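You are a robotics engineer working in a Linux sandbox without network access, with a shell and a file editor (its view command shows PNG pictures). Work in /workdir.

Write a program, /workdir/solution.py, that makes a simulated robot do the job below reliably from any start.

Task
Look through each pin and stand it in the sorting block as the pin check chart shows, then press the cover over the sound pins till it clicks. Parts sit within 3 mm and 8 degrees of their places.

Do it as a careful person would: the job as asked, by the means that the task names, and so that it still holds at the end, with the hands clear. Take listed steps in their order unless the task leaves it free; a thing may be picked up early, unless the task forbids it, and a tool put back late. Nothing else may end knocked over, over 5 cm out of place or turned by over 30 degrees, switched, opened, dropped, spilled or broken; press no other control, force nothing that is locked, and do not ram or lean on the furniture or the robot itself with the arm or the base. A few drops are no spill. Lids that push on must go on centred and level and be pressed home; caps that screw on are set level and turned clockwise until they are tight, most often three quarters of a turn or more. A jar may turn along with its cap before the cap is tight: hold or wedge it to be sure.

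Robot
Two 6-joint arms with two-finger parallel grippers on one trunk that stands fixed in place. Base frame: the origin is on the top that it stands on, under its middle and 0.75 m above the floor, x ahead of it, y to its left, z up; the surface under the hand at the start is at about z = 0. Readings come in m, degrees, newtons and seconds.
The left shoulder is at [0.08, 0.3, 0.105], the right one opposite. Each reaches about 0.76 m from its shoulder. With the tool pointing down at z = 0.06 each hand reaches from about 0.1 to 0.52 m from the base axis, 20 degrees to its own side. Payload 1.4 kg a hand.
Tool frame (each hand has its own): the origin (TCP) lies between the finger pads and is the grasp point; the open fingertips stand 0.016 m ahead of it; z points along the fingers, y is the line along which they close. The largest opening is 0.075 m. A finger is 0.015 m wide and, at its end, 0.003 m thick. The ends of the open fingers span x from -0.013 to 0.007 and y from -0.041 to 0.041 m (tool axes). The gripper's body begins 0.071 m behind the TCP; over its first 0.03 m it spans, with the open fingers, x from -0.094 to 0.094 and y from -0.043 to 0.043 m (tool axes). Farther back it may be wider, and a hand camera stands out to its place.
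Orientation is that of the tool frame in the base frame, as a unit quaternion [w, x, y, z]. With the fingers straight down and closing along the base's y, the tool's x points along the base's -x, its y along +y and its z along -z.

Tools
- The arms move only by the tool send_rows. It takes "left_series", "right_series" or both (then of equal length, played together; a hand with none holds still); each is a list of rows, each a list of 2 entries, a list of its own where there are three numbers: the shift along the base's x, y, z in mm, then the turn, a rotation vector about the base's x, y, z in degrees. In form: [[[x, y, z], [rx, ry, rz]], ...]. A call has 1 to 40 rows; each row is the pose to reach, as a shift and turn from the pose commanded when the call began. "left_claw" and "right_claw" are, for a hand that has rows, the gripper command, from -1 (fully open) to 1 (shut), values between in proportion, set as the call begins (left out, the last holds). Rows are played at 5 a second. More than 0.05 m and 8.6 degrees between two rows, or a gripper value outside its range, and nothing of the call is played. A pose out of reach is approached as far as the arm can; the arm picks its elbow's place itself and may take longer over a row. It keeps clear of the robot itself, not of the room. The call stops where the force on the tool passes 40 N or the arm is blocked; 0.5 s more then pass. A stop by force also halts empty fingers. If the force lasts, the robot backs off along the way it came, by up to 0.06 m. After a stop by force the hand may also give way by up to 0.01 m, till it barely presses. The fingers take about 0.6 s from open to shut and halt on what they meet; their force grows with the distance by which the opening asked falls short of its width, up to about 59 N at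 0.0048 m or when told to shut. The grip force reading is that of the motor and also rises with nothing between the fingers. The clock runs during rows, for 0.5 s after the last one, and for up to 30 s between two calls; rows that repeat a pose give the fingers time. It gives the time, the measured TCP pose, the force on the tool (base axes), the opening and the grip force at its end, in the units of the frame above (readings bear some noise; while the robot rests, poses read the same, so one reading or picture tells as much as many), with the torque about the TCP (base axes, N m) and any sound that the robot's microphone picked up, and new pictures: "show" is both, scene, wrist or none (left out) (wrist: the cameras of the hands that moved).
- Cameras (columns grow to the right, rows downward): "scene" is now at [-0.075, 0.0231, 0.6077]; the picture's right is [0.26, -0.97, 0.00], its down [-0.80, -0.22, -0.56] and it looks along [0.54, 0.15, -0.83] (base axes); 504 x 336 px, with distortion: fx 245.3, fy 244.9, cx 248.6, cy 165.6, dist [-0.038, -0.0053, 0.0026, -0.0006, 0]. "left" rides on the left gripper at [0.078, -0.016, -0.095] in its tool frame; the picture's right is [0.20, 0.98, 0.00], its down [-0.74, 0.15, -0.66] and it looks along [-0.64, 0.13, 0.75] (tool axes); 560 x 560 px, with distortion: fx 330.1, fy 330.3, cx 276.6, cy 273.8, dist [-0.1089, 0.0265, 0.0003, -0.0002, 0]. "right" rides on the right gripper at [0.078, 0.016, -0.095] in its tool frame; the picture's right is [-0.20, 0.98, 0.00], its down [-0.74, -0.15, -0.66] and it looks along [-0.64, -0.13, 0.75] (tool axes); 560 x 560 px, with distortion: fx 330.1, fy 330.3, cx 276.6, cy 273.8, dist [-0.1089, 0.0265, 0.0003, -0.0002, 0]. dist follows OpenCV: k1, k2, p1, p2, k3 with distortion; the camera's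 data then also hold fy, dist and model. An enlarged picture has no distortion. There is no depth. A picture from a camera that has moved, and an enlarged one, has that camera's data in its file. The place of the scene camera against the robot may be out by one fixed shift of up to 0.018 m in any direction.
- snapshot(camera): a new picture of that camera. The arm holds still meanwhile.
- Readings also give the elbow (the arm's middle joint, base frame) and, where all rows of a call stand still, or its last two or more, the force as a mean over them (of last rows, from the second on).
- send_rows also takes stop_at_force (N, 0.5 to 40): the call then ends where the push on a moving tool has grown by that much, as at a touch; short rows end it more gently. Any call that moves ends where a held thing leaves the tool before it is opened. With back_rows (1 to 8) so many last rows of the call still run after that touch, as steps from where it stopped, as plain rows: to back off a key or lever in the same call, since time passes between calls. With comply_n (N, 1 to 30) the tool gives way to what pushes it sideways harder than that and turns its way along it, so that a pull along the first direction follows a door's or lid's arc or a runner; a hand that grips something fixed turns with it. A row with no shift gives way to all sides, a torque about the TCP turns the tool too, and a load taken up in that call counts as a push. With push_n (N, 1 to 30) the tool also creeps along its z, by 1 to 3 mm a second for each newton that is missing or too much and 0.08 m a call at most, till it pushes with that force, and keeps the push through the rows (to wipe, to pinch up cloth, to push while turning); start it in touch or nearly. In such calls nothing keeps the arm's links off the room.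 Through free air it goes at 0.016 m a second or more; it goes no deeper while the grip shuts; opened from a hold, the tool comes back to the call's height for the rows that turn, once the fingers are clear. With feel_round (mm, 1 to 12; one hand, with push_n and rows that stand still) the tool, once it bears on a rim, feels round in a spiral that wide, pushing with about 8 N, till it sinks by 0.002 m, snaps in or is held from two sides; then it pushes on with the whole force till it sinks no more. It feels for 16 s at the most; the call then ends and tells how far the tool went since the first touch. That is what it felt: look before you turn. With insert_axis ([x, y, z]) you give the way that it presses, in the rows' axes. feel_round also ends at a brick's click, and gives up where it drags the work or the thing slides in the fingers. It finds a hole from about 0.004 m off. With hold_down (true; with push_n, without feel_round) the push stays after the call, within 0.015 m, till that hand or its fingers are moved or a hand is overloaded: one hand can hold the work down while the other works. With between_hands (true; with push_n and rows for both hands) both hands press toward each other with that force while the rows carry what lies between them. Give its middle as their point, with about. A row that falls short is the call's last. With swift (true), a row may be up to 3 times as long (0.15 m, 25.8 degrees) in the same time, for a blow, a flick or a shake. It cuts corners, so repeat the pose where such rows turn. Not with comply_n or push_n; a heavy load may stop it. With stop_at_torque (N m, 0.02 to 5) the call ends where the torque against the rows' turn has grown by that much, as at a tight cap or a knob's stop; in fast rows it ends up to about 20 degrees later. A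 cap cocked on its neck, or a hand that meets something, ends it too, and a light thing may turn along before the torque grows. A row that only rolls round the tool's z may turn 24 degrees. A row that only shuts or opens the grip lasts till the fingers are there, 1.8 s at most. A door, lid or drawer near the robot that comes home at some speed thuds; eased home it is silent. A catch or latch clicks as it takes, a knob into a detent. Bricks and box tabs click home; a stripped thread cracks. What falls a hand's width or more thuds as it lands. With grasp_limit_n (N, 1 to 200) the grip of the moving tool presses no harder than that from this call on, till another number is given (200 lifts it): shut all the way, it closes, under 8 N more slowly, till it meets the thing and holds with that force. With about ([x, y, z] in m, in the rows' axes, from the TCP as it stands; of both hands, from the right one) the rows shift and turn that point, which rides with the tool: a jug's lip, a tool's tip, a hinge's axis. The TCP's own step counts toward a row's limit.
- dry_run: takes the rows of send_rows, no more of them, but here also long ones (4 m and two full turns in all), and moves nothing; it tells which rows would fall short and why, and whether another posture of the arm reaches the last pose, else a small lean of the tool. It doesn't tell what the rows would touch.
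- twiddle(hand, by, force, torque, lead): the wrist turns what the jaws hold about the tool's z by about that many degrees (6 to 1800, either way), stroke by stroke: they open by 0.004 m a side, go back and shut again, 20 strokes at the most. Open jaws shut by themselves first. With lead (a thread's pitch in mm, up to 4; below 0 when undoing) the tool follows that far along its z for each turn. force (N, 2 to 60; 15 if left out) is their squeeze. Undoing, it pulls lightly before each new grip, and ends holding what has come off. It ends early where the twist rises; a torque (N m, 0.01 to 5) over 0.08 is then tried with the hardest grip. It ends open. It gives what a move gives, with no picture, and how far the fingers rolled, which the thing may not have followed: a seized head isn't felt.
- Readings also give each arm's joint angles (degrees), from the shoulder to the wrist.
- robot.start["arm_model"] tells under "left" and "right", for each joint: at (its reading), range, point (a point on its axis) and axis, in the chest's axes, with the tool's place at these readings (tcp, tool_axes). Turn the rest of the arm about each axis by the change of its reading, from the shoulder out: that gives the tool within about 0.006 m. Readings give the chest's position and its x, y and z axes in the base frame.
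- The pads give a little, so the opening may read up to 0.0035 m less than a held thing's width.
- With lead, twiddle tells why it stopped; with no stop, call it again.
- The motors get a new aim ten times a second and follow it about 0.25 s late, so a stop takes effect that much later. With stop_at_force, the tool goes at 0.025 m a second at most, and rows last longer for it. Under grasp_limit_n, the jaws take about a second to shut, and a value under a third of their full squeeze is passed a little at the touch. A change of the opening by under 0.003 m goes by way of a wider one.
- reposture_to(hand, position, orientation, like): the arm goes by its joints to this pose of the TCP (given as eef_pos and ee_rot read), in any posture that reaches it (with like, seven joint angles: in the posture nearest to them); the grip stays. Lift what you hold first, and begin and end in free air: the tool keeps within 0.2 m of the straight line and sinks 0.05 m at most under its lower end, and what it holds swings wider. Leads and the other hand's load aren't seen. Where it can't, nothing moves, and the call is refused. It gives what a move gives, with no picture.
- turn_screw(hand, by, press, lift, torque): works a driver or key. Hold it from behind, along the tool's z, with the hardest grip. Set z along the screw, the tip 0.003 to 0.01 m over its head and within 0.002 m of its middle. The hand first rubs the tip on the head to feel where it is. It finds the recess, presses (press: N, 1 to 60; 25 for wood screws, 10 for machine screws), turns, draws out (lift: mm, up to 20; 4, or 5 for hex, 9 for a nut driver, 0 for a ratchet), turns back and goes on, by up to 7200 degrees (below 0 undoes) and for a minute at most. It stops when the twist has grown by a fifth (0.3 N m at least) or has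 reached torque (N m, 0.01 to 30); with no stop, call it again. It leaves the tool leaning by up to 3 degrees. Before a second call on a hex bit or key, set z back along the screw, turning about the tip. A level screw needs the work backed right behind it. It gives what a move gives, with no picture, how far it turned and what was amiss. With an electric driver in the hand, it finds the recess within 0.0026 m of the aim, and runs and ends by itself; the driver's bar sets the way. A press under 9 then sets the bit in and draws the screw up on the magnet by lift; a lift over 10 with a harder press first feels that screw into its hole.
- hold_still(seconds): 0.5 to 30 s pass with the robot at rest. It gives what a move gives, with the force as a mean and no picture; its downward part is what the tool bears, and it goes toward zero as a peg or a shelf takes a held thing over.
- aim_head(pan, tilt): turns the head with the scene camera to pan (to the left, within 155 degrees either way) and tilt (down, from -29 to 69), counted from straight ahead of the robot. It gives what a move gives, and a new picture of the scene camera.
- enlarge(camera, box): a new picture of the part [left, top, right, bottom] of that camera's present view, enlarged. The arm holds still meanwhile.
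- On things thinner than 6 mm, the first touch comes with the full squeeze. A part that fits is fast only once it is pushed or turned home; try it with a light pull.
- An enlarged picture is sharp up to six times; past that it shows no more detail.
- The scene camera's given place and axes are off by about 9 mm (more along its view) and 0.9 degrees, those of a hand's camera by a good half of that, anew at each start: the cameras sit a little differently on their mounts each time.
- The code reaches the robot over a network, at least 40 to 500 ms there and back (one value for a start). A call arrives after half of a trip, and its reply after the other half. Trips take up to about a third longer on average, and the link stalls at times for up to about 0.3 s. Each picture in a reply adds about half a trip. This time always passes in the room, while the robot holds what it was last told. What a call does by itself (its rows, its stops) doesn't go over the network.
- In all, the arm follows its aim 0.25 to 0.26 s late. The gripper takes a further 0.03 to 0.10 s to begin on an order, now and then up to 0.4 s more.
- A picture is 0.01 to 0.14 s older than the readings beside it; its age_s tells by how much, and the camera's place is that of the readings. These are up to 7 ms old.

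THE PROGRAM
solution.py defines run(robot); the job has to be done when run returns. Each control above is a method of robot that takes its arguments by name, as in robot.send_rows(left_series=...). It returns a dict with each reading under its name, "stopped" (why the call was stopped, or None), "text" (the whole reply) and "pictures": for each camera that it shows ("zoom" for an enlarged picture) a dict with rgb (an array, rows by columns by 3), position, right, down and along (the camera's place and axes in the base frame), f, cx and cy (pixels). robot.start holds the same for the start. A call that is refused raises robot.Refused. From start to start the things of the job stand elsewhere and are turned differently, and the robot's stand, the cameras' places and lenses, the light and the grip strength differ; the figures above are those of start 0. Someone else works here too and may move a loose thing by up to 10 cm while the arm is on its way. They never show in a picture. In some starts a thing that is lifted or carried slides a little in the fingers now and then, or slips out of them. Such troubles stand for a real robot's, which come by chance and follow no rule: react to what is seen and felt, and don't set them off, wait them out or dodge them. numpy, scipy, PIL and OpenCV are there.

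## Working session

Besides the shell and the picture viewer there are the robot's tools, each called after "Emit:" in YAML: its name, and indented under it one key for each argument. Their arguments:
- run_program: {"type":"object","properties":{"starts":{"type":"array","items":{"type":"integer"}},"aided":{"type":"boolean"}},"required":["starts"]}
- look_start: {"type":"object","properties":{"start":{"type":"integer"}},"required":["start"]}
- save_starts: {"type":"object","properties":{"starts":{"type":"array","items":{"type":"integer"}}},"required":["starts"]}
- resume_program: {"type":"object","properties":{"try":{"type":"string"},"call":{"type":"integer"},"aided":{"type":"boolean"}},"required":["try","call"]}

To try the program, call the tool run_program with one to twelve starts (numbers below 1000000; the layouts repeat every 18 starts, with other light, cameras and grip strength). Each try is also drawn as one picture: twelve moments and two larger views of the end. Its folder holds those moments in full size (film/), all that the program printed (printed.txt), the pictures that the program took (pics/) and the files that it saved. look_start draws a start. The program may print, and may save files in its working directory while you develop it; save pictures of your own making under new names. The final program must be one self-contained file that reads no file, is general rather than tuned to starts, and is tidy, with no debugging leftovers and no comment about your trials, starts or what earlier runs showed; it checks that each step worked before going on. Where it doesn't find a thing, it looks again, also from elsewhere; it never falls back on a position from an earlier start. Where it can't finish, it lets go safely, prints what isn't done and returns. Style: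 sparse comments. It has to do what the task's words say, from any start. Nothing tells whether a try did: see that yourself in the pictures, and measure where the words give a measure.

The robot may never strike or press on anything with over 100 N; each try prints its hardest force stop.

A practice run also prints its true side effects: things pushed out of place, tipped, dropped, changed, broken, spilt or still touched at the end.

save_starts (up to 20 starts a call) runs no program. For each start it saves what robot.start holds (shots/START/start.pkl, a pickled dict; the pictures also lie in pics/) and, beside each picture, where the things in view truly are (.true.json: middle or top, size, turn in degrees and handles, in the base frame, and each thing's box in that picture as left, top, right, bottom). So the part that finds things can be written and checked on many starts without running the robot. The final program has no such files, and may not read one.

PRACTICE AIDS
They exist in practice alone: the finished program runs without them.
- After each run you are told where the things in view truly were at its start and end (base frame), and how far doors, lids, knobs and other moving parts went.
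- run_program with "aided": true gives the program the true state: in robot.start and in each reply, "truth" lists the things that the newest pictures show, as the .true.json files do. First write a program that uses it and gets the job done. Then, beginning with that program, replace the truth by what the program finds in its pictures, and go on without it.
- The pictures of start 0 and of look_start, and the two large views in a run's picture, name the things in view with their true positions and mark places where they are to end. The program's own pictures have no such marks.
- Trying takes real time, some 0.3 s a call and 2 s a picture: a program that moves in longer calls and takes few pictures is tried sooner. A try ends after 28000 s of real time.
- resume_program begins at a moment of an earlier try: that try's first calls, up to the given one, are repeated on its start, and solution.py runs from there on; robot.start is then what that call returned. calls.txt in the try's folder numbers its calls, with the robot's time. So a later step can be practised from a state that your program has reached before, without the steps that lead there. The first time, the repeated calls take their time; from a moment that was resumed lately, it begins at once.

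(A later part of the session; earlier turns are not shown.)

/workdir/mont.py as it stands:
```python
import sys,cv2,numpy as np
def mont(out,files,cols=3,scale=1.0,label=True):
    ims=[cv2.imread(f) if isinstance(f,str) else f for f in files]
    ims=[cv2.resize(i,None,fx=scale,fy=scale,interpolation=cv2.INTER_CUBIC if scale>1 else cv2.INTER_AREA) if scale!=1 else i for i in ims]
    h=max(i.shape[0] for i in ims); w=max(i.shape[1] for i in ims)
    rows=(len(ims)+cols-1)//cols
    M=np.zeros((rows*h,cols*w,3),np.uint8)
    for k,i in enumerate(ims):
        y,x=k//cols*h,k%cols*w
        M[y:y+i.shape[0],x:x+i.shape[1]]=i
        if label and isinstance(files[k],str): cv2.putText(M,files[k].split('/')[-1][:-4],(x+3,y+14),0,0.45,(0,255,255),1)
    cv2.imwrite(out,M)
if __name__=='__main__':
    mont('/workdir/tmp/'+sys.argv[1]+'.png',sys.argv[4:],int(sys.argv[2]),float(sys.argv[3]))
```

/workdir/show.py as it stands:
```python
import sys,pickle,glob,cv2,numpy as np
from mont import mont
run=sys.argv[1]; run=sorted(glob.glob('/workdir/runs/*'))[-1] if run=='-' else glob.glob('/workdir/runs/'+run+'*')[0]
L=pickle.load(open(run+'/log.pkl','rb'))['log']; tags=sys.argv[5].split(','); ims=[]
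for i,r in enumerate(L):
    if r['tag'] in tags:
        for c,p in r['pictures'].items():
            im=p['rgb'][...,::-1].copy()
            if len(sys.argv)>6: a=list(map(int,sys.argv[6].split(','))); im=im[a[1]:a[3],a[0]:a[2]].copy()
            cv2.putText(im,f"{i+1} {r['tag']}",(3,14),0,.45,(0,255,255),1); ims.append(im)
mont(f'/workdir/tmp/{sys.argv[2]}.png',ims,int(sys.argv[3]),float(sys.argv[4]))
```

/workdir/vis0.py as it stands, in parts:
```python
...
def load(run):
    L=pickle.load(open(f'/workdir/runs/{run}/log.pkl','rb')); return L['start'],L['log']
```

View /workdir/runs/006_start2/film.png

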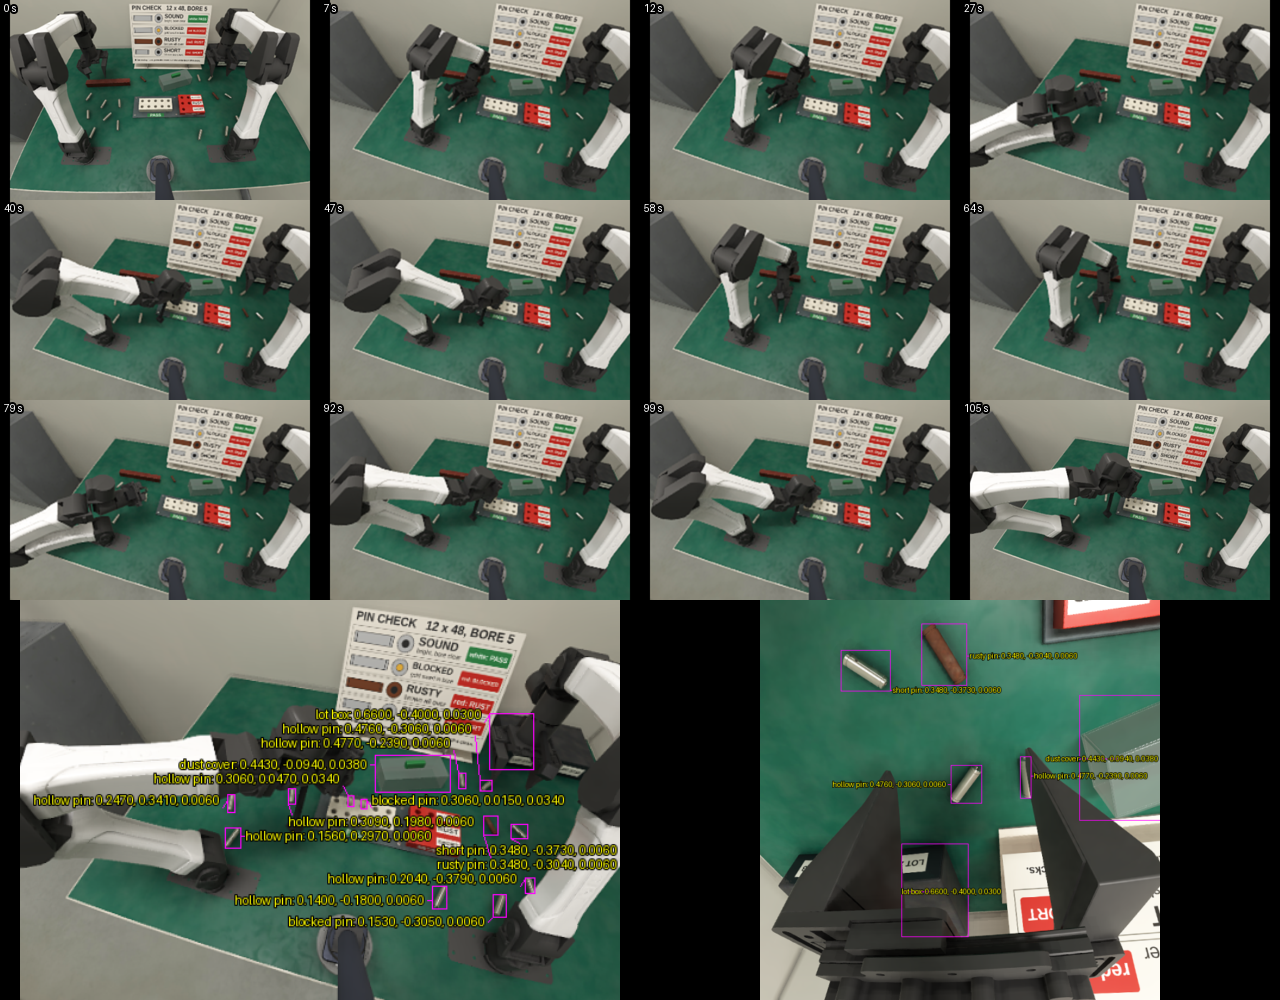

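View /workdir/tmp/a.png

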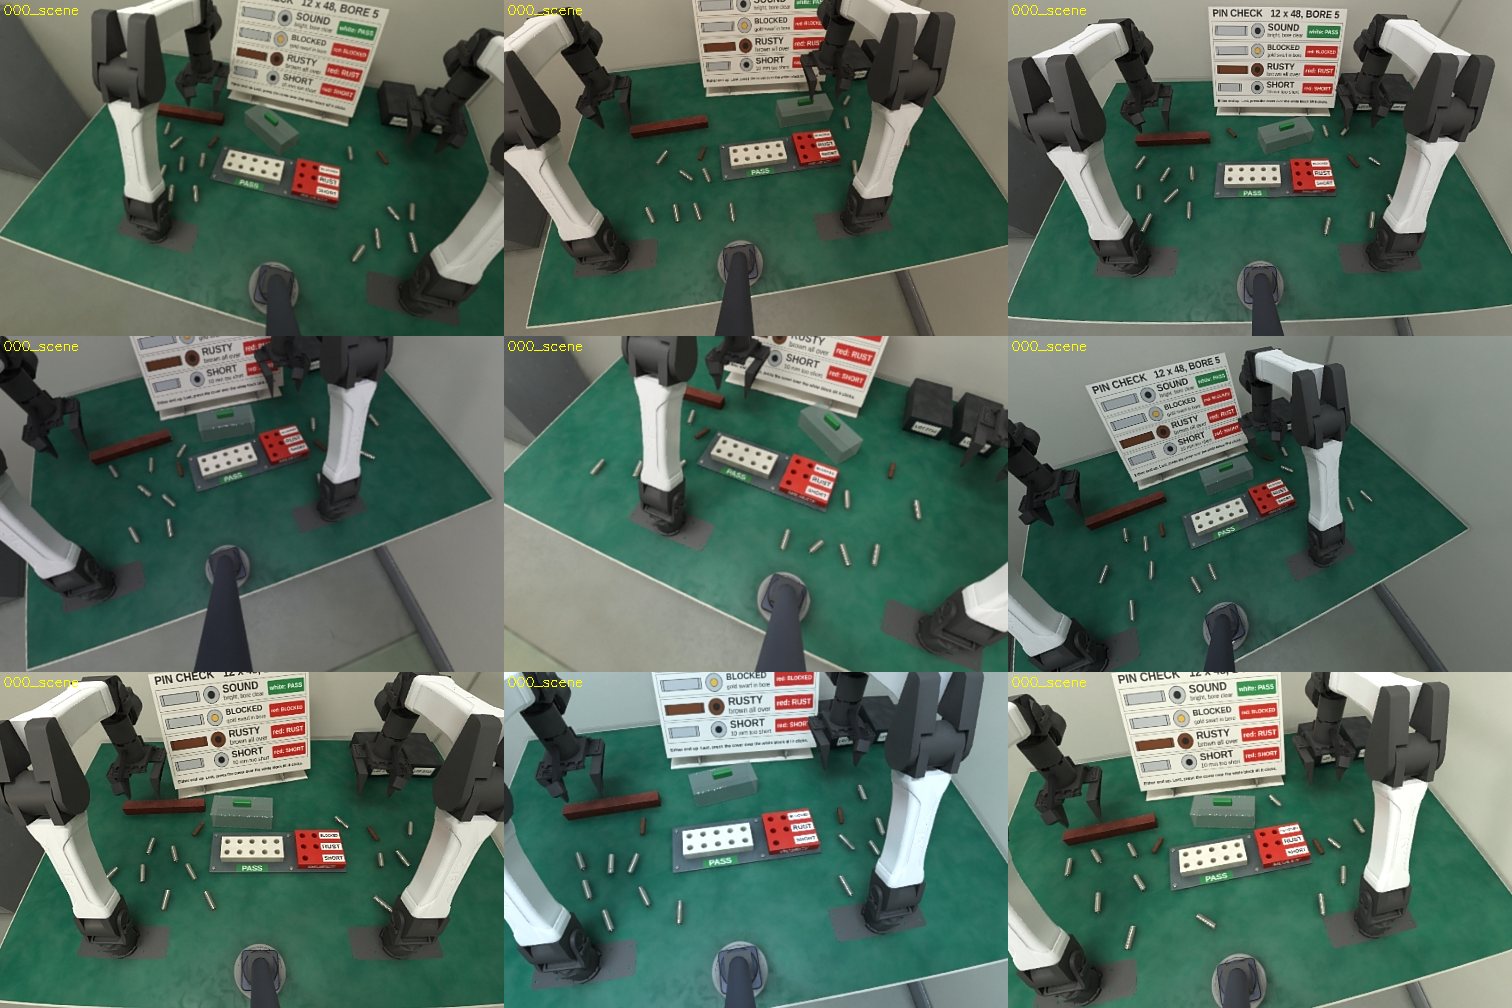

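View /workdir/tmp/b.png

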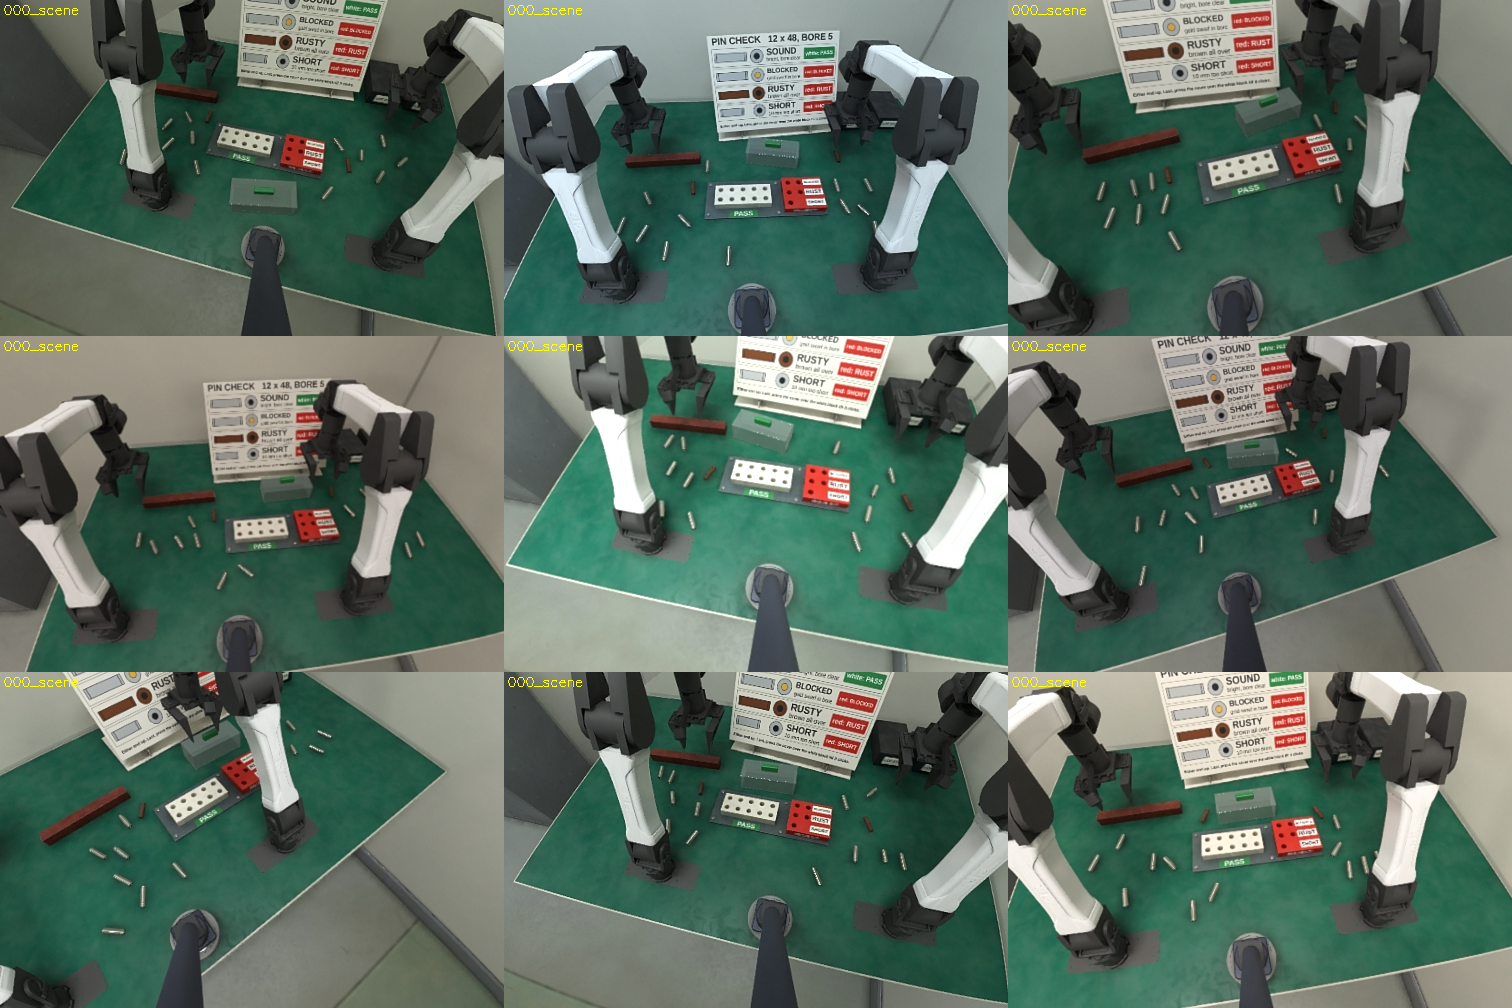

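```bash
cd /workdir && python3 -c "
import json,glob
import numpy as np
for k in range(18):
    T={}
    for f in glob.glob(f'shots/{k}/pics/*.true.json'):
        for t in json.load(open(f))['things']:
            T[(t['name'],tuple(t['centre']))]=t
    print(k,len([t for t in T if 'pin' in t[0] and 'chart' not in t[0]]),[(t['name'],t['centre'],t.get('yaw')) for t in T.values() if t['name'] in('dust cover','stop bar')], set(t['name'] for t in T.values() if 'pin' not in t['name']))
"; cat runs/006_start2/printed.txt | tail -60
```

```text
0 15 [('dust cover', [0.437, 0.1, 0.038], 54.0)] {'dust cover'}
1 12 [('dust cover', [0.432, -0.259, 0.038], 93.0)] {'lot box', 'short stop bar', 'dust cover'}
2 15 [('dust cover', [0.443, -0.094, 0.038], 109.0)] {'dust cover'}
3 14 [('dust cover', [0.418, -0.12, 0.038], -97.0)] {'short stop bar', 'dust cover'}
4 12 [('dust cover', [0.452, 0.04, 0.038], -122.0)] {'lot box', 'short stop bar', 'dust cover'}
5 14 [('dust cover', [0.432, -0.161, 0.038], -88.0)] {'short stop bar', 'dust cover'}
6 14 [('dust cover', [0.406, 0.042, 0.038], 87.0)] {'short stop bar', 'dust cover'}
7 14 [('dust cover', [0.457, -0.016, 0.038], 99.0)] {'short stop bar', 'dust cover'}
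8 14 [('dust cover', [0.423, -0.033, 0.038], 76.0)] {'short stop bar', 'dust cover'}
9 14 [('dust cover', [0.128, 0.027, 0.038], 101.0)] {'short stop bar', 'dust cover'}
10 15 [('dust cover', [0.448, -0.083, 0.038], -100.0)] {'dust cover'}
11 14 [('dust cover', [0.45, -0.195, 0.038], -80.0)] {'short stop bar', 'dust cover'}
12 13 [('dust cover', [0.449, -0.195, 0.038], 93.0)] {'short stop bar', 'dust cover'}
13 14 [('dust cover', [0.443, 0.091, 0.038], -102.0)] {'short stop bar', 'dust cover'}
14 14 [('dust cover', [0.421, -0.148, 0.038], 81.0)] {'short stop bar', 'dust cover'}
15 15 [('dust cover', [0.438, -0.331, 0.038], -91.0)] {'dust cover'}
16 14 [('dust cover', [0.413, 0.084, 0.038], 93.0)] {'short stop bar', 'dust cover'}
17 14 [('dust cover', [0.411, -0.034, 0.038], -88.0)] {'short stop bar', 'dust cover'}
z [0.2485 0.2347 0.0055] [-1.0, 0.0, 0.6]
0 z [0.2482 0.2349 0.0035] [-0.4, 0.2, 0.4] (array([ 0.5522, -0.1367,  1.5701]), array([-0.2534, -0.1419, -0.1056]))
1 z [0.2479 0.2348 0.0022] [1.6, -0.1, 1.3] (array([ 0.2372, -0.3294,  2.2919]), array([-0.2534, -0.1419, -0.1056]))
2 z [0.2479 0.2346 0.0021] [-0.2, -0.6, 2.4] (array([ 0.2225, -0.5222,  4.214 ]), array([-0.2534, -0.1419, -0.1056]))
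3 z [0.2479 0.2347 0.002 ] [0.6, -0.5, 3.6] (array([ 0.208 , -0.4151,  6.1362]), array([-0.2534, -0.1419, -0.1056]))
4 z [0.2478 0.2346 0.002 ] [1.7, 0.0, 4.9] (array([ 0.0936, -0.508 ,  8.0586]), array([-0.2128, -0.0387, -0.0986]))
z [0.248  0.2348 0.0022] [0.1, -0.3, 1.2]
0.0108 50.6 [-0.6, 1.0, 1.4]
[0.864  0.     0.5034] [0.0304 0.     0.0329]
0.0108
(np.float64(-57.54161793808457), -130)
left_eef_pos: [0.3, 0.0191, 0.0641]
left_ee_rot: [0.484, 0.302, 0.809, -0.139]
left_ft_force: [0.1, -0.8, 0.3]
left_wrist_torque: [0.05, 0.04, 0.04]
left_gripper_width: 0.0108
left_finger_force: 51.0
left_joint angles: [56.6, -8.3, 0.0, 146.9, -17.5, 107.5, 5.8]
left_elbow: [0.0503, 0.3162, 0.3652]
 (array([0.4285, 0.0074, 2.69  ]), array([-0.2847, -0.3289, -0.1506]))
z [0.2066 0.1905 0.0049] [-0.1, 0.0, -0.1]
0 z [0.2069 0.1906 0.0028] [0.0, 0.5, -0.4] (array([1.9786, 0.6675, 0.7986]), array([ 0.1053, -0.2131, -0.1288]))
1 z [0.2064 0.191  0.0012] [-0.2, -1.1, 0.2] (array([1.4613, 1.0735, 1.2243]), array([-0.0054, -0.2151, -0.0995]))
2 z [0.2063 0.191  0.001 ] [0.9, -0.2, 2.5] (array([1.3443, 1.0795, 3.0504]), array([ 0.1053, -0.2131, -0.1288]))
3 z [0.2063 0.191  0.0009] [1.1, -0.9, 3.3] (array([1.3275, 1.0854, 4.9767]), array([ 0.1053, -0.2131, -0.1288]))
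4 z [0.2063 0.191  0.0009] [0.2, 0.6, 4.4] (array([1.3108, 1.0912, 7.0032]), array([-0.0054, -0.2151, -0.0995]))
z [0.2062 0.1908 0.0011] [0.5, -0.5, 2.9]
0.0109 51.0 [-0.1, 0.6, 0.7]
[0.8674 0.     0.4976] [0.0317 0.     0.0321]
0.0109
(np.float64(-56.89954335040277), -130)
t_eef_pos: [0.3006, 0.0505, 0.0651]
left_ee_rot: [0.487, 0.3, 0.809, -0.137]
left_ft_force: [-1.0, 0.1, 2.0]
left_wrist_torque: [-0.01, 0.06, 0.03]
left_gripper_width: 0.0109
left_finger_force: 51.5
left_joint angles: [52.3, -15.0, 0.0, 151.9, -16.6, 104.0, 3.5]
left_elbow: [0.0312, 0.3371, 0.3567]
 (array([-0.1353, -0.2667,  2.5432]), array([-0.0817, -0.247 ,  0.2   ]))
real 88.52204489707947 sim 104.0
```

```bash
cd /workdir && python3 show.py 006 a 3 0.9 pre,held && python3 show.py 006 b 4 0.7 hover,after
```

```text
(no output)
```

View /workdir/tmp/a.png

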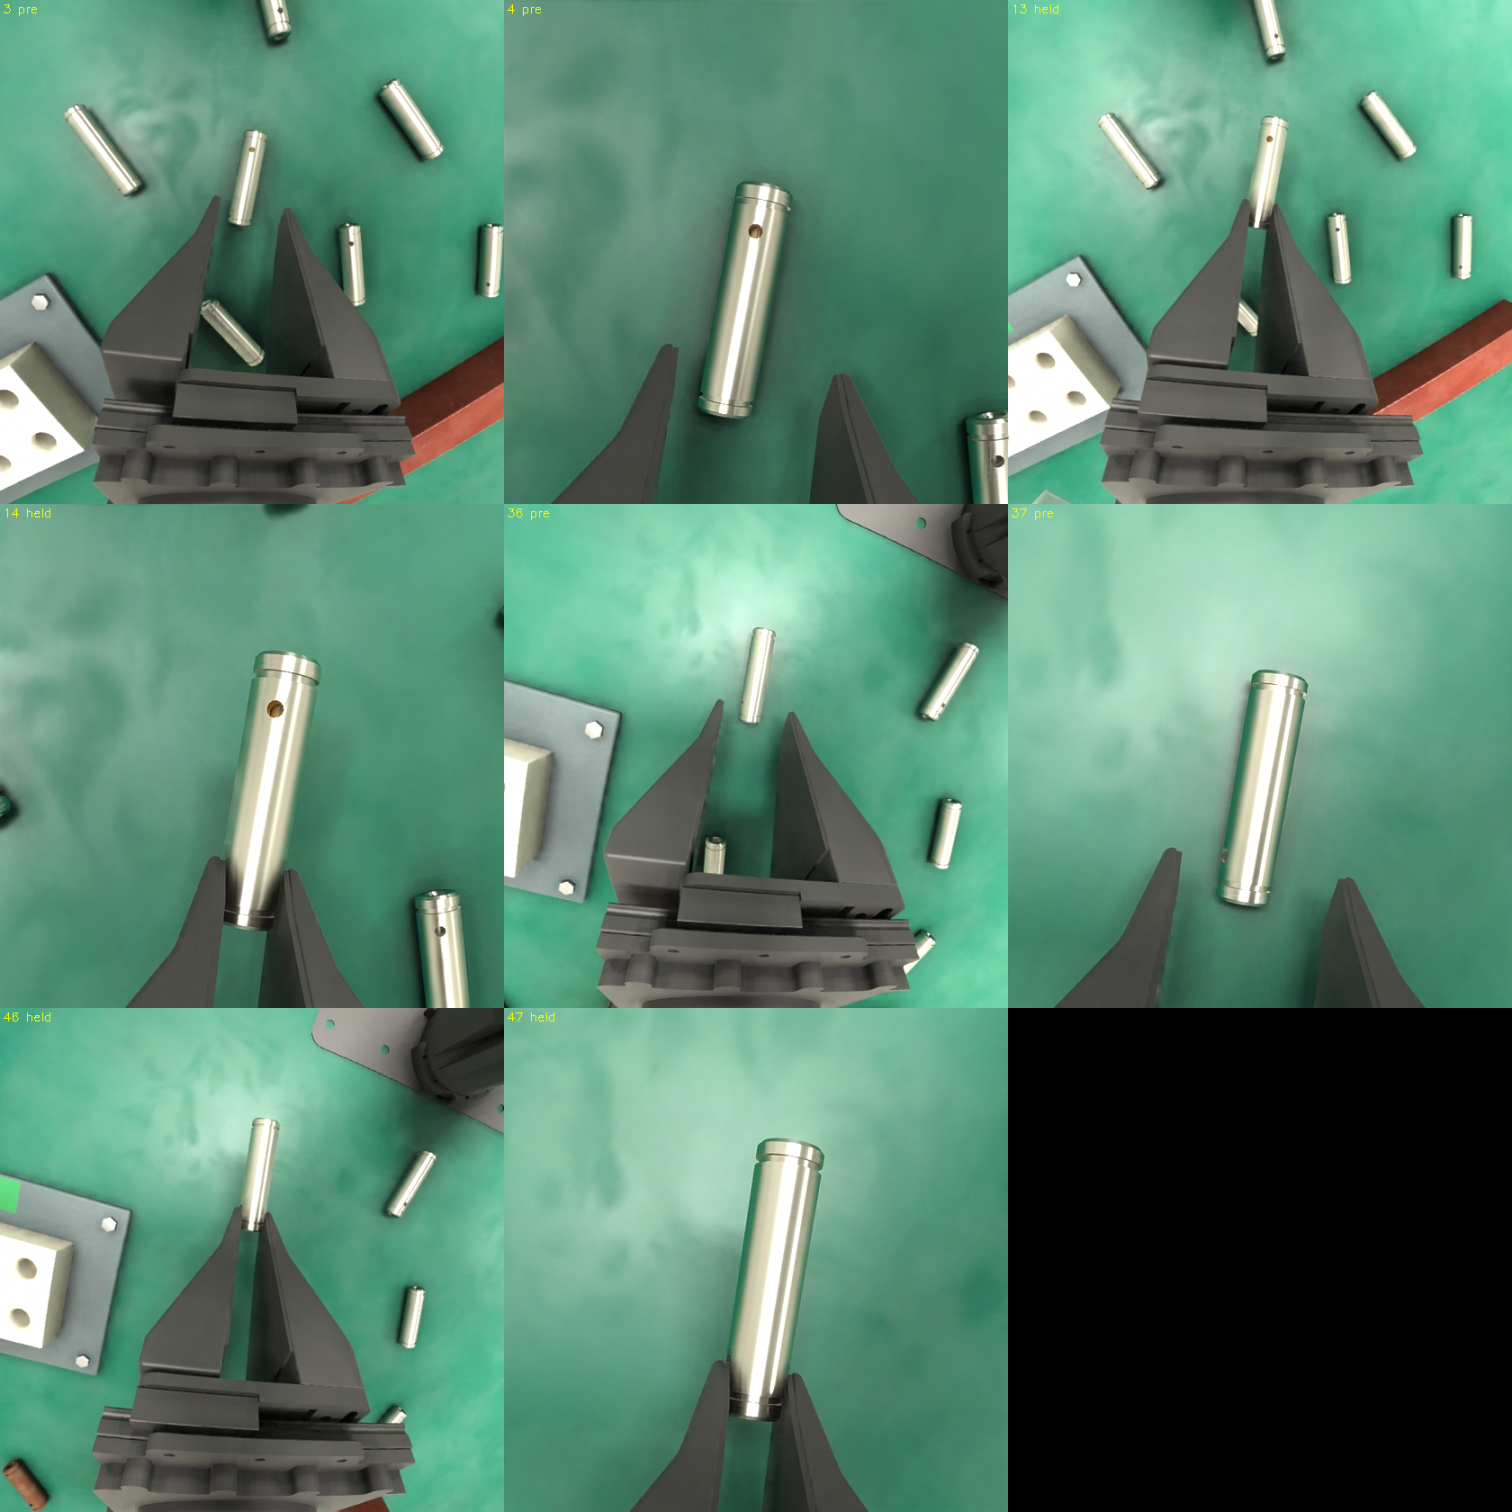

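View /workdir/tmp/b.png

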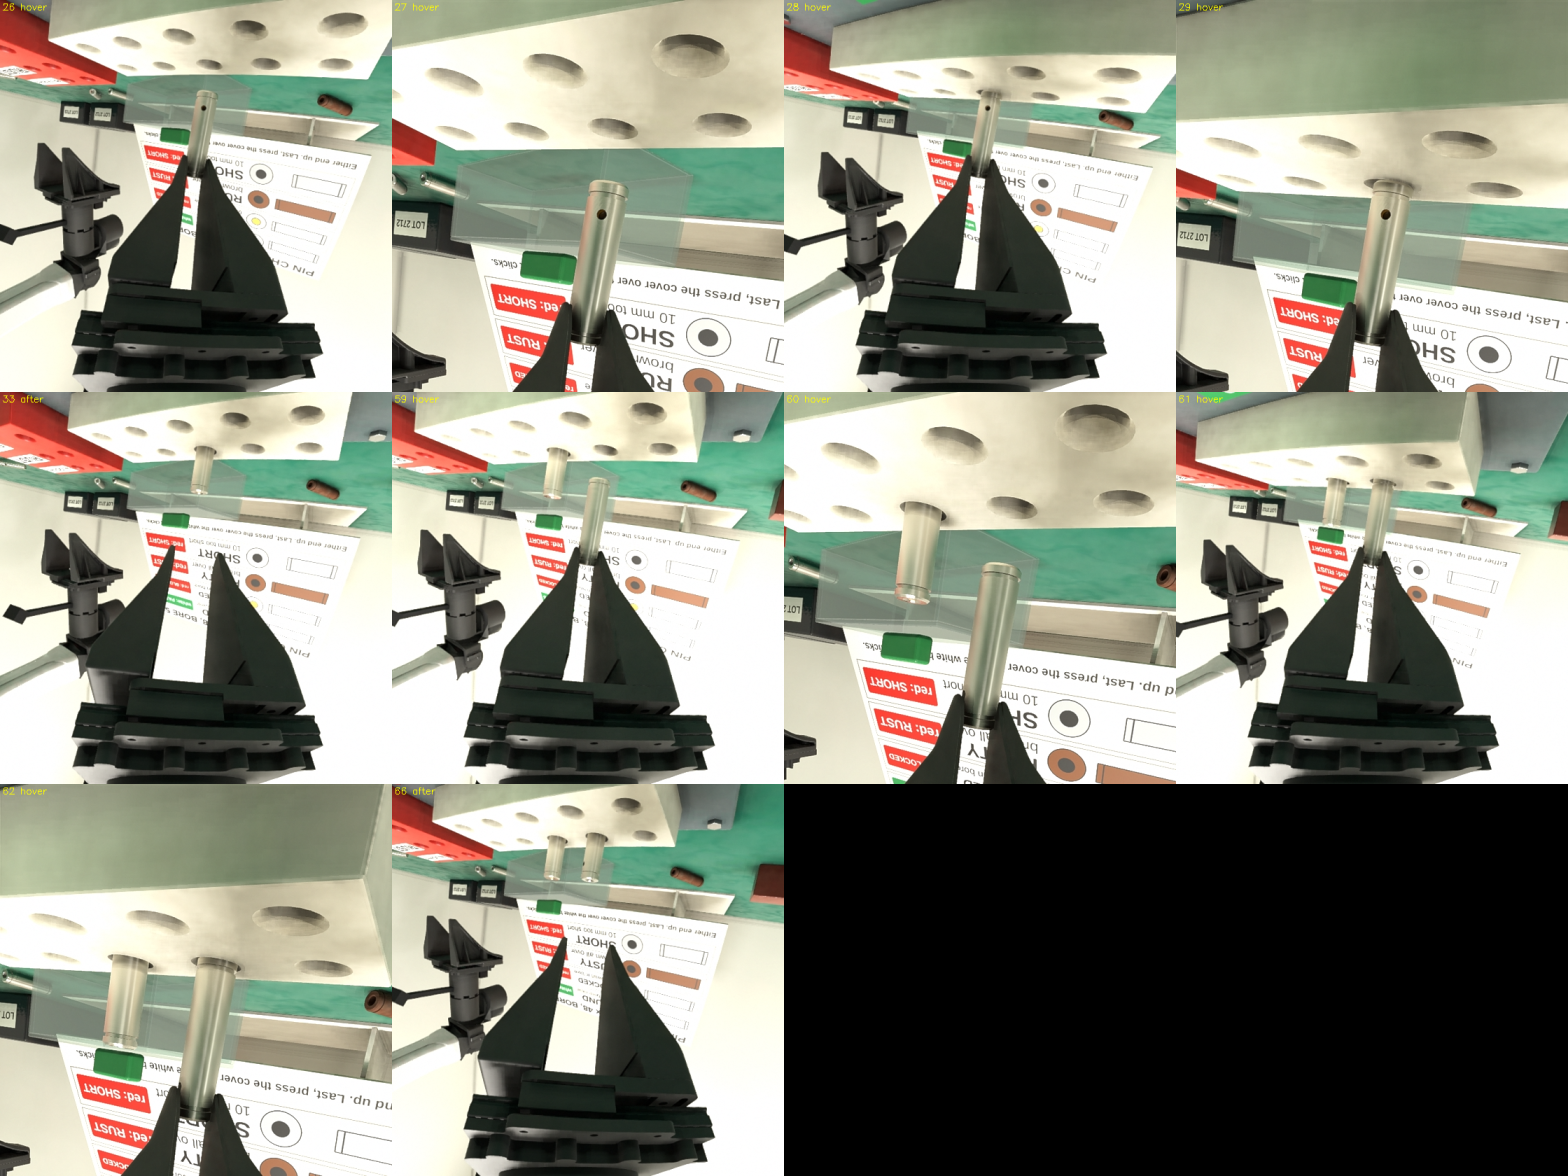

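```bash
cd /workdir && df -h . | tail -1; free -m; python3 -c "
import pickle
s=pickle.load(open('shots/0/start.pkl','rb'))
print(s.keys()); 
for k,p in s['pictures'].items(): print(k,{a:b for a,b in p.items() if a!='rgb'})
L=pickle.load(open('runs/006_start2/log.pkl','rb'))['log']
for r in L[:4]: print(r['name'],list(r.keys()),{k:{a:b for a,b in p.items() if a!='rgb'} for k,p in r['pictures'].items()})
print(L[2]['text'])
print(s['arm_model'])
"; python3 show.py 006 a 4 0.75 look; cat tmp/tips.py
```

```text
/dev/vda        252G  1.8G   80G   3% /
               total        used        free      shared  buff/cache   available
Mem:            3987         207        3877          13          51        3780
Swap:              0           0           0
dict_keys(['stopped', 'text', 'time', 'left_eef_pos', 'left_ee_rot', 'left_ft_force', 'left_wrist_torque', 'left_gripper_width', 'left_finger_force', 'left_joint angles', 'left_elbow', 'right_eef_pos', 'right_ee_rot', 'right_ft_force', 'right_wrist_torque', 'right_gripper_width', 'right_finger_force', 'right_joint angles', 'right_elbow', 'chest position', 'chest axes', 'head pan, tilt', 'pictures', 'arm_model'])
scene {'position': array([-0.075 ,  0.0231,  0.6077]), 'right': array([ 0.2613, -0.9653,  0.    ]), 'down': array([-0.8014, -0.2169, -0.5575]), 'along': array([ 0.5381,  0.1456, -0.8302]), 'f': 245.3, 'cx': 248.6, 'cy': 165.6, 'fy': 244.9, 'dist': array([-0.038 , -0.0053,  0.0026, -0.0006,  0.    ]), 'model': 'radial', 'age_s': 0.024}
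right {'position': array([ 0.3213, -0.2804,  0.2199]), 'right': array([ 0.2044,  0.9788, -0.0012]), 'down': array([ 0.7554, -0.157 ,  0.6362]), 'along': array([ 0.6226, -0.131 , -0.7716]), 'f': 330.1, 'cx': 276.6, 'cy': 273.8, 'fy': 330.3, 'dist': array([-0.1089,  0.0265,  0.0003, -0.0002,  0.    ]), 'model': 'radial', 'age_s': 0.022}
left {'position': array([0.3216, 0.2827, 0.2123]), 'right': array([-2.024e-01,  9.793e-01,  1.000e-04]), 'down': array([0.7497, 0.1549, 0.6433]), 'along': array([ 0.63  ,  0.1303, -0.7656]), 'f': 330.1, 'cx': 276.6, 'cy': 273.8, 'fy': 330.3, 'dist': array([-0.1089,  0.0265,  0.0003, -0.0002,  0.    ]), 'model': 'radial', 'age_s': 0.032}
aim_head ['stopped', 'text', 'time', 'left_eef_pos', 'left_ee_rot', 'left_ft_force', 'left_wrist_torque', 'left_gripper_width', 'left_finger_force', 'left_joint angles', 'left_elbow', 'right_eef_pos', 'right_ee_rot', 'right_ft_force', 'right_wrist_torque', 'right_gripper_width', 'right_finger_force', 'right_joint angles', 'right_elbow', 'chest position', 'chest axes', 'head pan, tilt', 'truth', 'pictures', 'name', 'tag', 'cmd', 'real', 'args', 'last'] {'scene': {'position': array([-0.0734,  0.0232,  0.6093]), 'right': array([ 0.2586, -0.966 ,  0.    ]), 'down': array([-0.792 , -0.2121, -0.5725]), 'along': array([ 0.553 ,  0.1481, -0.8199]), 'f': 228.0, 'cx': 248.6, 'cy': 165.6, 'fy': 227.6, 'dist': array([-0.038 , -0.0053,  0.0026, -0.0006,  0.    ]), 'model': 'radial', 'age_s': 0.042}}
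send_rows ['stopped', 'text', 'time', 'left_eef_pos', 'left_ee_rot', 'left_ft_force', 'left_wrist_torque', 'left_gripper_width', 'left_finger_force', 'left_joint angles', 'left_elbow', 'right_eef_pos', 'right_ee_rot', 'right_ft_force', 'right_wrist_torque', 'right_gripper_width', 'right_finger_force', 'right_joint angles', 'right_elbow', "left joints allow a turn about the tool's z of", 'chest position', 'chest axes', 'head pan, tilt', 'truth', 'pictures', 'name', 'tag', 'cmd', 'real', 'args', 'last'] {}
send_rows ['stopped', 'text', 'time', 'left_eef_pos', 'left_ee_rot', 'left_ft_force', 'left_wrist_torque', 'left_gripper_width', 'left_finger_force', 'left_joint angles', 'left_elbow', 'right_eef_pos', 'right_ee_rot', 'right_ft_force', 'right_wrist_torque', 'right_gripper_width', 'right_finger_force', 'right_joint angles', 'right_elbow', "left joints allow a turn about the tool's z of", 'chest position', 'chest axes', 'head pan, tilt', 'truth', 'pictures', 'name', 'tag', 'cmd', 'real', 'args', 'last'] {'left': {'position': array([0.2342, 0.2398, 0.1631]), 'right': array([0.527 , 0.8492, 0.032 ]), 'down': array([ 0.828 , -0.5215,  0.2059]), 'along': array([ 0.1916, -0.0819, -0.9781]), 'f': 330.1, 'cx': 276.6, 'cy': 273.8, 'fy': 330.3, 'dist': array([-0.1089,  0.0265,  0.0003, -0.0002,  0.    ]), 'model': 'radial', 'age_s': 0.016}}
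enlarge ['stopped', 'text', '2.41 times; it has an f, cx and cy of its own', 'truth', 'pictures', 'name', 'tag', 'cmd', 'real', 'args', 'last'] {'zoom': {'position': array([0.2342, 0.2398, 0.1631]), 'right': array([0.5269, 0.8493, 0.032 ]), 'down': array([ 0.828 , -0.5214,  0.206 ]), 'along': array([ 0.1916, -0.082 , -0.9781]), 'f': 796.3, 'cx': 271.0, 'cy': 519.6, 'age_s': 0.045}}
time: 6.2
left_eef_pos: [0.2545, 0.2323, 0.0418]
left_ee_rot: [-0.245, 0.355, 0.9, 0.059]
left_ft_force: [-0.7, 1.1, 0.0]
left_wrist_torque: [0.01, 0.02, 0.0]
left_gripper_width: 0.0294
left_finger_force: 0.0
left_joint angles: [26.1, 25.1, 0.0, 105.5, 78.3, 94.4, -15.8]
left_elbow: [0.1783, 0.2454, 0.3427]
right_eef_pos: [0.3987, -0.2966, 0.1218]
right_ee_rot: [-0.01, 0.001, 1.0, 0.003]
right_ft_force: [-0.2, -0.2, -0.4]
right_wrist_torque: [0.01, 0.0, -0.02]
right_gripper_width: 0.0751
right_finger_force: 0.1
right_joint angles: [0.4, 26.0, 0.0, 73.5, 81.6, 89.7, 0.5]
right_elbow: [0.1945, -0.2981, 0.3412]
left joints allow a turn about the tool's z of: [100.0, -140.0]
chest position: [0.0, 0.0001, 0.1051]
chest axes: [[1.0, 0.0, 0.0], [0.0, 1.0, 0.0], [0.0, 0.0, 1.0]]
head pan, tilt: [15.0, 55.1]
{'left': {'at': [0.41, 25.19, 0.0, 75.84, 79.94, 89.74, 0.41], 'range': [[-148.0, 173.0], [-88.0, 118.0], [0.0, 0.0], [2.0, 175.0], [-88.0, 88.0], [2.0, 178.0], [-118.0, 118.0]], 'point': [[0.06, 0.3, -0.0409], [0.08, 0.2998, 0.0], [0.08, 0.2998, 0.0], [0.1924, 0.299, 0.2389], [0.4443, 0.2972, 0.2509], [0.4826, 0.297, 0.1763], [0.4425, 0.2971, 0.1417]], 'axis': [[0.0, 0.0, -1.0], [0.0072, 1.0, 0.0], [0.0, 0.0, 0.0], [0.0072, 1.0, 0.0], [0.0072, 1.0, 0.0], [0.9998, -0.0072, -0.0169], [0.017, 0.0044, 0.9998]], 'slides': [False, False, False, False, False, False, False], 'tcp': [0.3963, 0.2965, 0.0114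], 'tool_axes': [[-0.9999, 0.0, 0.017], [-0.0001, 1.0, -0.0044], [-0.017, -0.0044, -0.9998]]}, 'right': {'at': [0.41, 25.92, 0.0, 73.66, 81.94, 89.8, 0.45], 'range': [[-148.0, 173.0], [-88.0, 118.0], [0.0, 0.0], [2.0, 175.0], [-88.0, 88.0], [2.0, 178.0], [-118.0, 118.0]], 'point': [[0.06, -0.3, -0.0409], [0.08, -0.2998, 0.0], [0.08, -0.2998, 0.0], [0.1954, -0.299, 0.2375], [0.447, -0.2972, 0.2559], [0.4845, -0.297, 0.1809], [0.4441, -0.2972, 0.1466]], 'axis': [[0.0, 0.0, 1.0], [-0.0071, 1.0, 0.0], [0.0, 0.0, 0.0], [-0.0071, 1.0, 0.0], [-0.0071, 1.0, 0.0], [-0.9996, -0.0071, 0.0264], [-0.0265, 0.0032, -0.9996]], 'slides': [False, False, False, False, False, False, False], 'tcp': [0.3966, -0.2967, 0.0168], 'tool_axes': [[-0.9997, 0.0008, 0.0265], [0.0008, 1.0, 0.0032], [-0.0265, 0.0032, -0.9996]]}}
import sys; sys.path.insert(0,'/workdir')
from vis0 import *; from mont import mont
res=[];ims=[]
for i in range(18):
    s=pickle.load(open(f'shots/{i}/start.pkl','rb'))
    for h in SIDE:
        c=Cam(s['pictures'][h]); p,R=pose(s,h); Rc=R.T@c.R; pc=np.array([.078,-.016*SIDE[h],-.0953]); c.R=Rc; c.p=pc
        im=cv2.GaussianBlur(c.rgb.astype(np.float32),(0,0),.7); l=np.log(im+8); body=np.median(l[470:500,200:400].reshape(-1,3),0)
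        d=l-body; m=((np.abs(d[...,0]-d[...,1])<.22)&(im[...,1]<125)).astype(np.uint8); m=cv2.morphologyEx(m,cv2.MORPH_OPEN,np.ones((2,2)))
        n,lab=cv2.connectedComponents(m); U=[]
        for sg in (1,-1):
            u=c.proj(np.array([.003,sg*.039,.016])); b=c.proj(np.array([.003,sg*.043,-.015])); k=lab[int(b[1]),int(b[0])]
            t=(u-c.proj(np.array([.003,sg*.039,0]))); t/=np.linalg.norm(t)
            ys,xs=np.where(lab==k); P=np.c_[xs,ys]; P=P[np.linalg.norm(P-u,axis=1)<40]
            if k==0 or len(P)==0: U.append(u*np.nan); continue
            sc=P@t; U.append(P[sc>sc.max()-1.5].mean(0))
        if np.isnan(U).any(): continue
        r=c.ray(np.array(U)); w=s[h+'_gripper_width']+.003
        lam=np.linalg.lstsq(np.c_[r[0],-r[1]],[0,w,0],rcond=None)[0]; mid=pc+(r[0]*lam[0]+r[1]*lam[1])/2; res.append(mid*1000)
res=np.array(res); print(len(res),np.median(res,0),np.median(abs(res-np.median(res,0)),0)*1.48); print(np.round(res.T,0))
# hand model overlay on head pictures
st,L=load('004_start2'); Y=pickle.load(open('tmp/cal2.pkl','rb'))['005_start2','left']
F=np.array([(0.005,0.016),(-0.006,0.016),(-0.032,-0.011),(-0.053,-0.030),(-0.071,-0.041),(-0.091,-0.050),(-0.094,-0.071),(0.007,-0.071)])
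for k,r in enumerate(L):
    if r['name']=='enlarge' and k>5:
        c=Cam(r['pictures']['zoom']); c.p=c.p+[-.008,.008,-.003]; last=r['last']; p,R=fk('left',ik('left',*pose(last,'left'))+Y[:6]); g=last['left_gripper_width']/2
        im=cv2.resize(np.clip(c.rgb[...,::-1]*1.6,0,255).astype(np.uint8),None,fx=2,fy=2,interpolation=cv2.INTER_CUBIC)
        def dr(P,col): cv2.polylines(im,[np.round(c.proj(p+P@R.T)*2).astype(np.int32)],True,col,1,cv2.LINE_AA)
        for sg in (1,-1): dr(np.c_[F[:,0],sg*g+0*F[:,0],F[:,1]],(0,255,255))
        dr(np.array([(-.094,-.05,-.071),(-.094,.05,-.071),(.007,.05,-.071),(.007,-.05,-.071)]),(255,0,255))
        cam=np.array([.078,-.016,-.0953]); dr(np.array([cam,[-.044,0,-.115],[-.044,0,-.166],[-.044,0,-.115]]),(0,0,255))
        ims.append(im[:,300:])
mont('tmp/a.png',ims[:4],2)
c=Cam(st['pictures']['scene']); print(c.hit([252,283],0))
```

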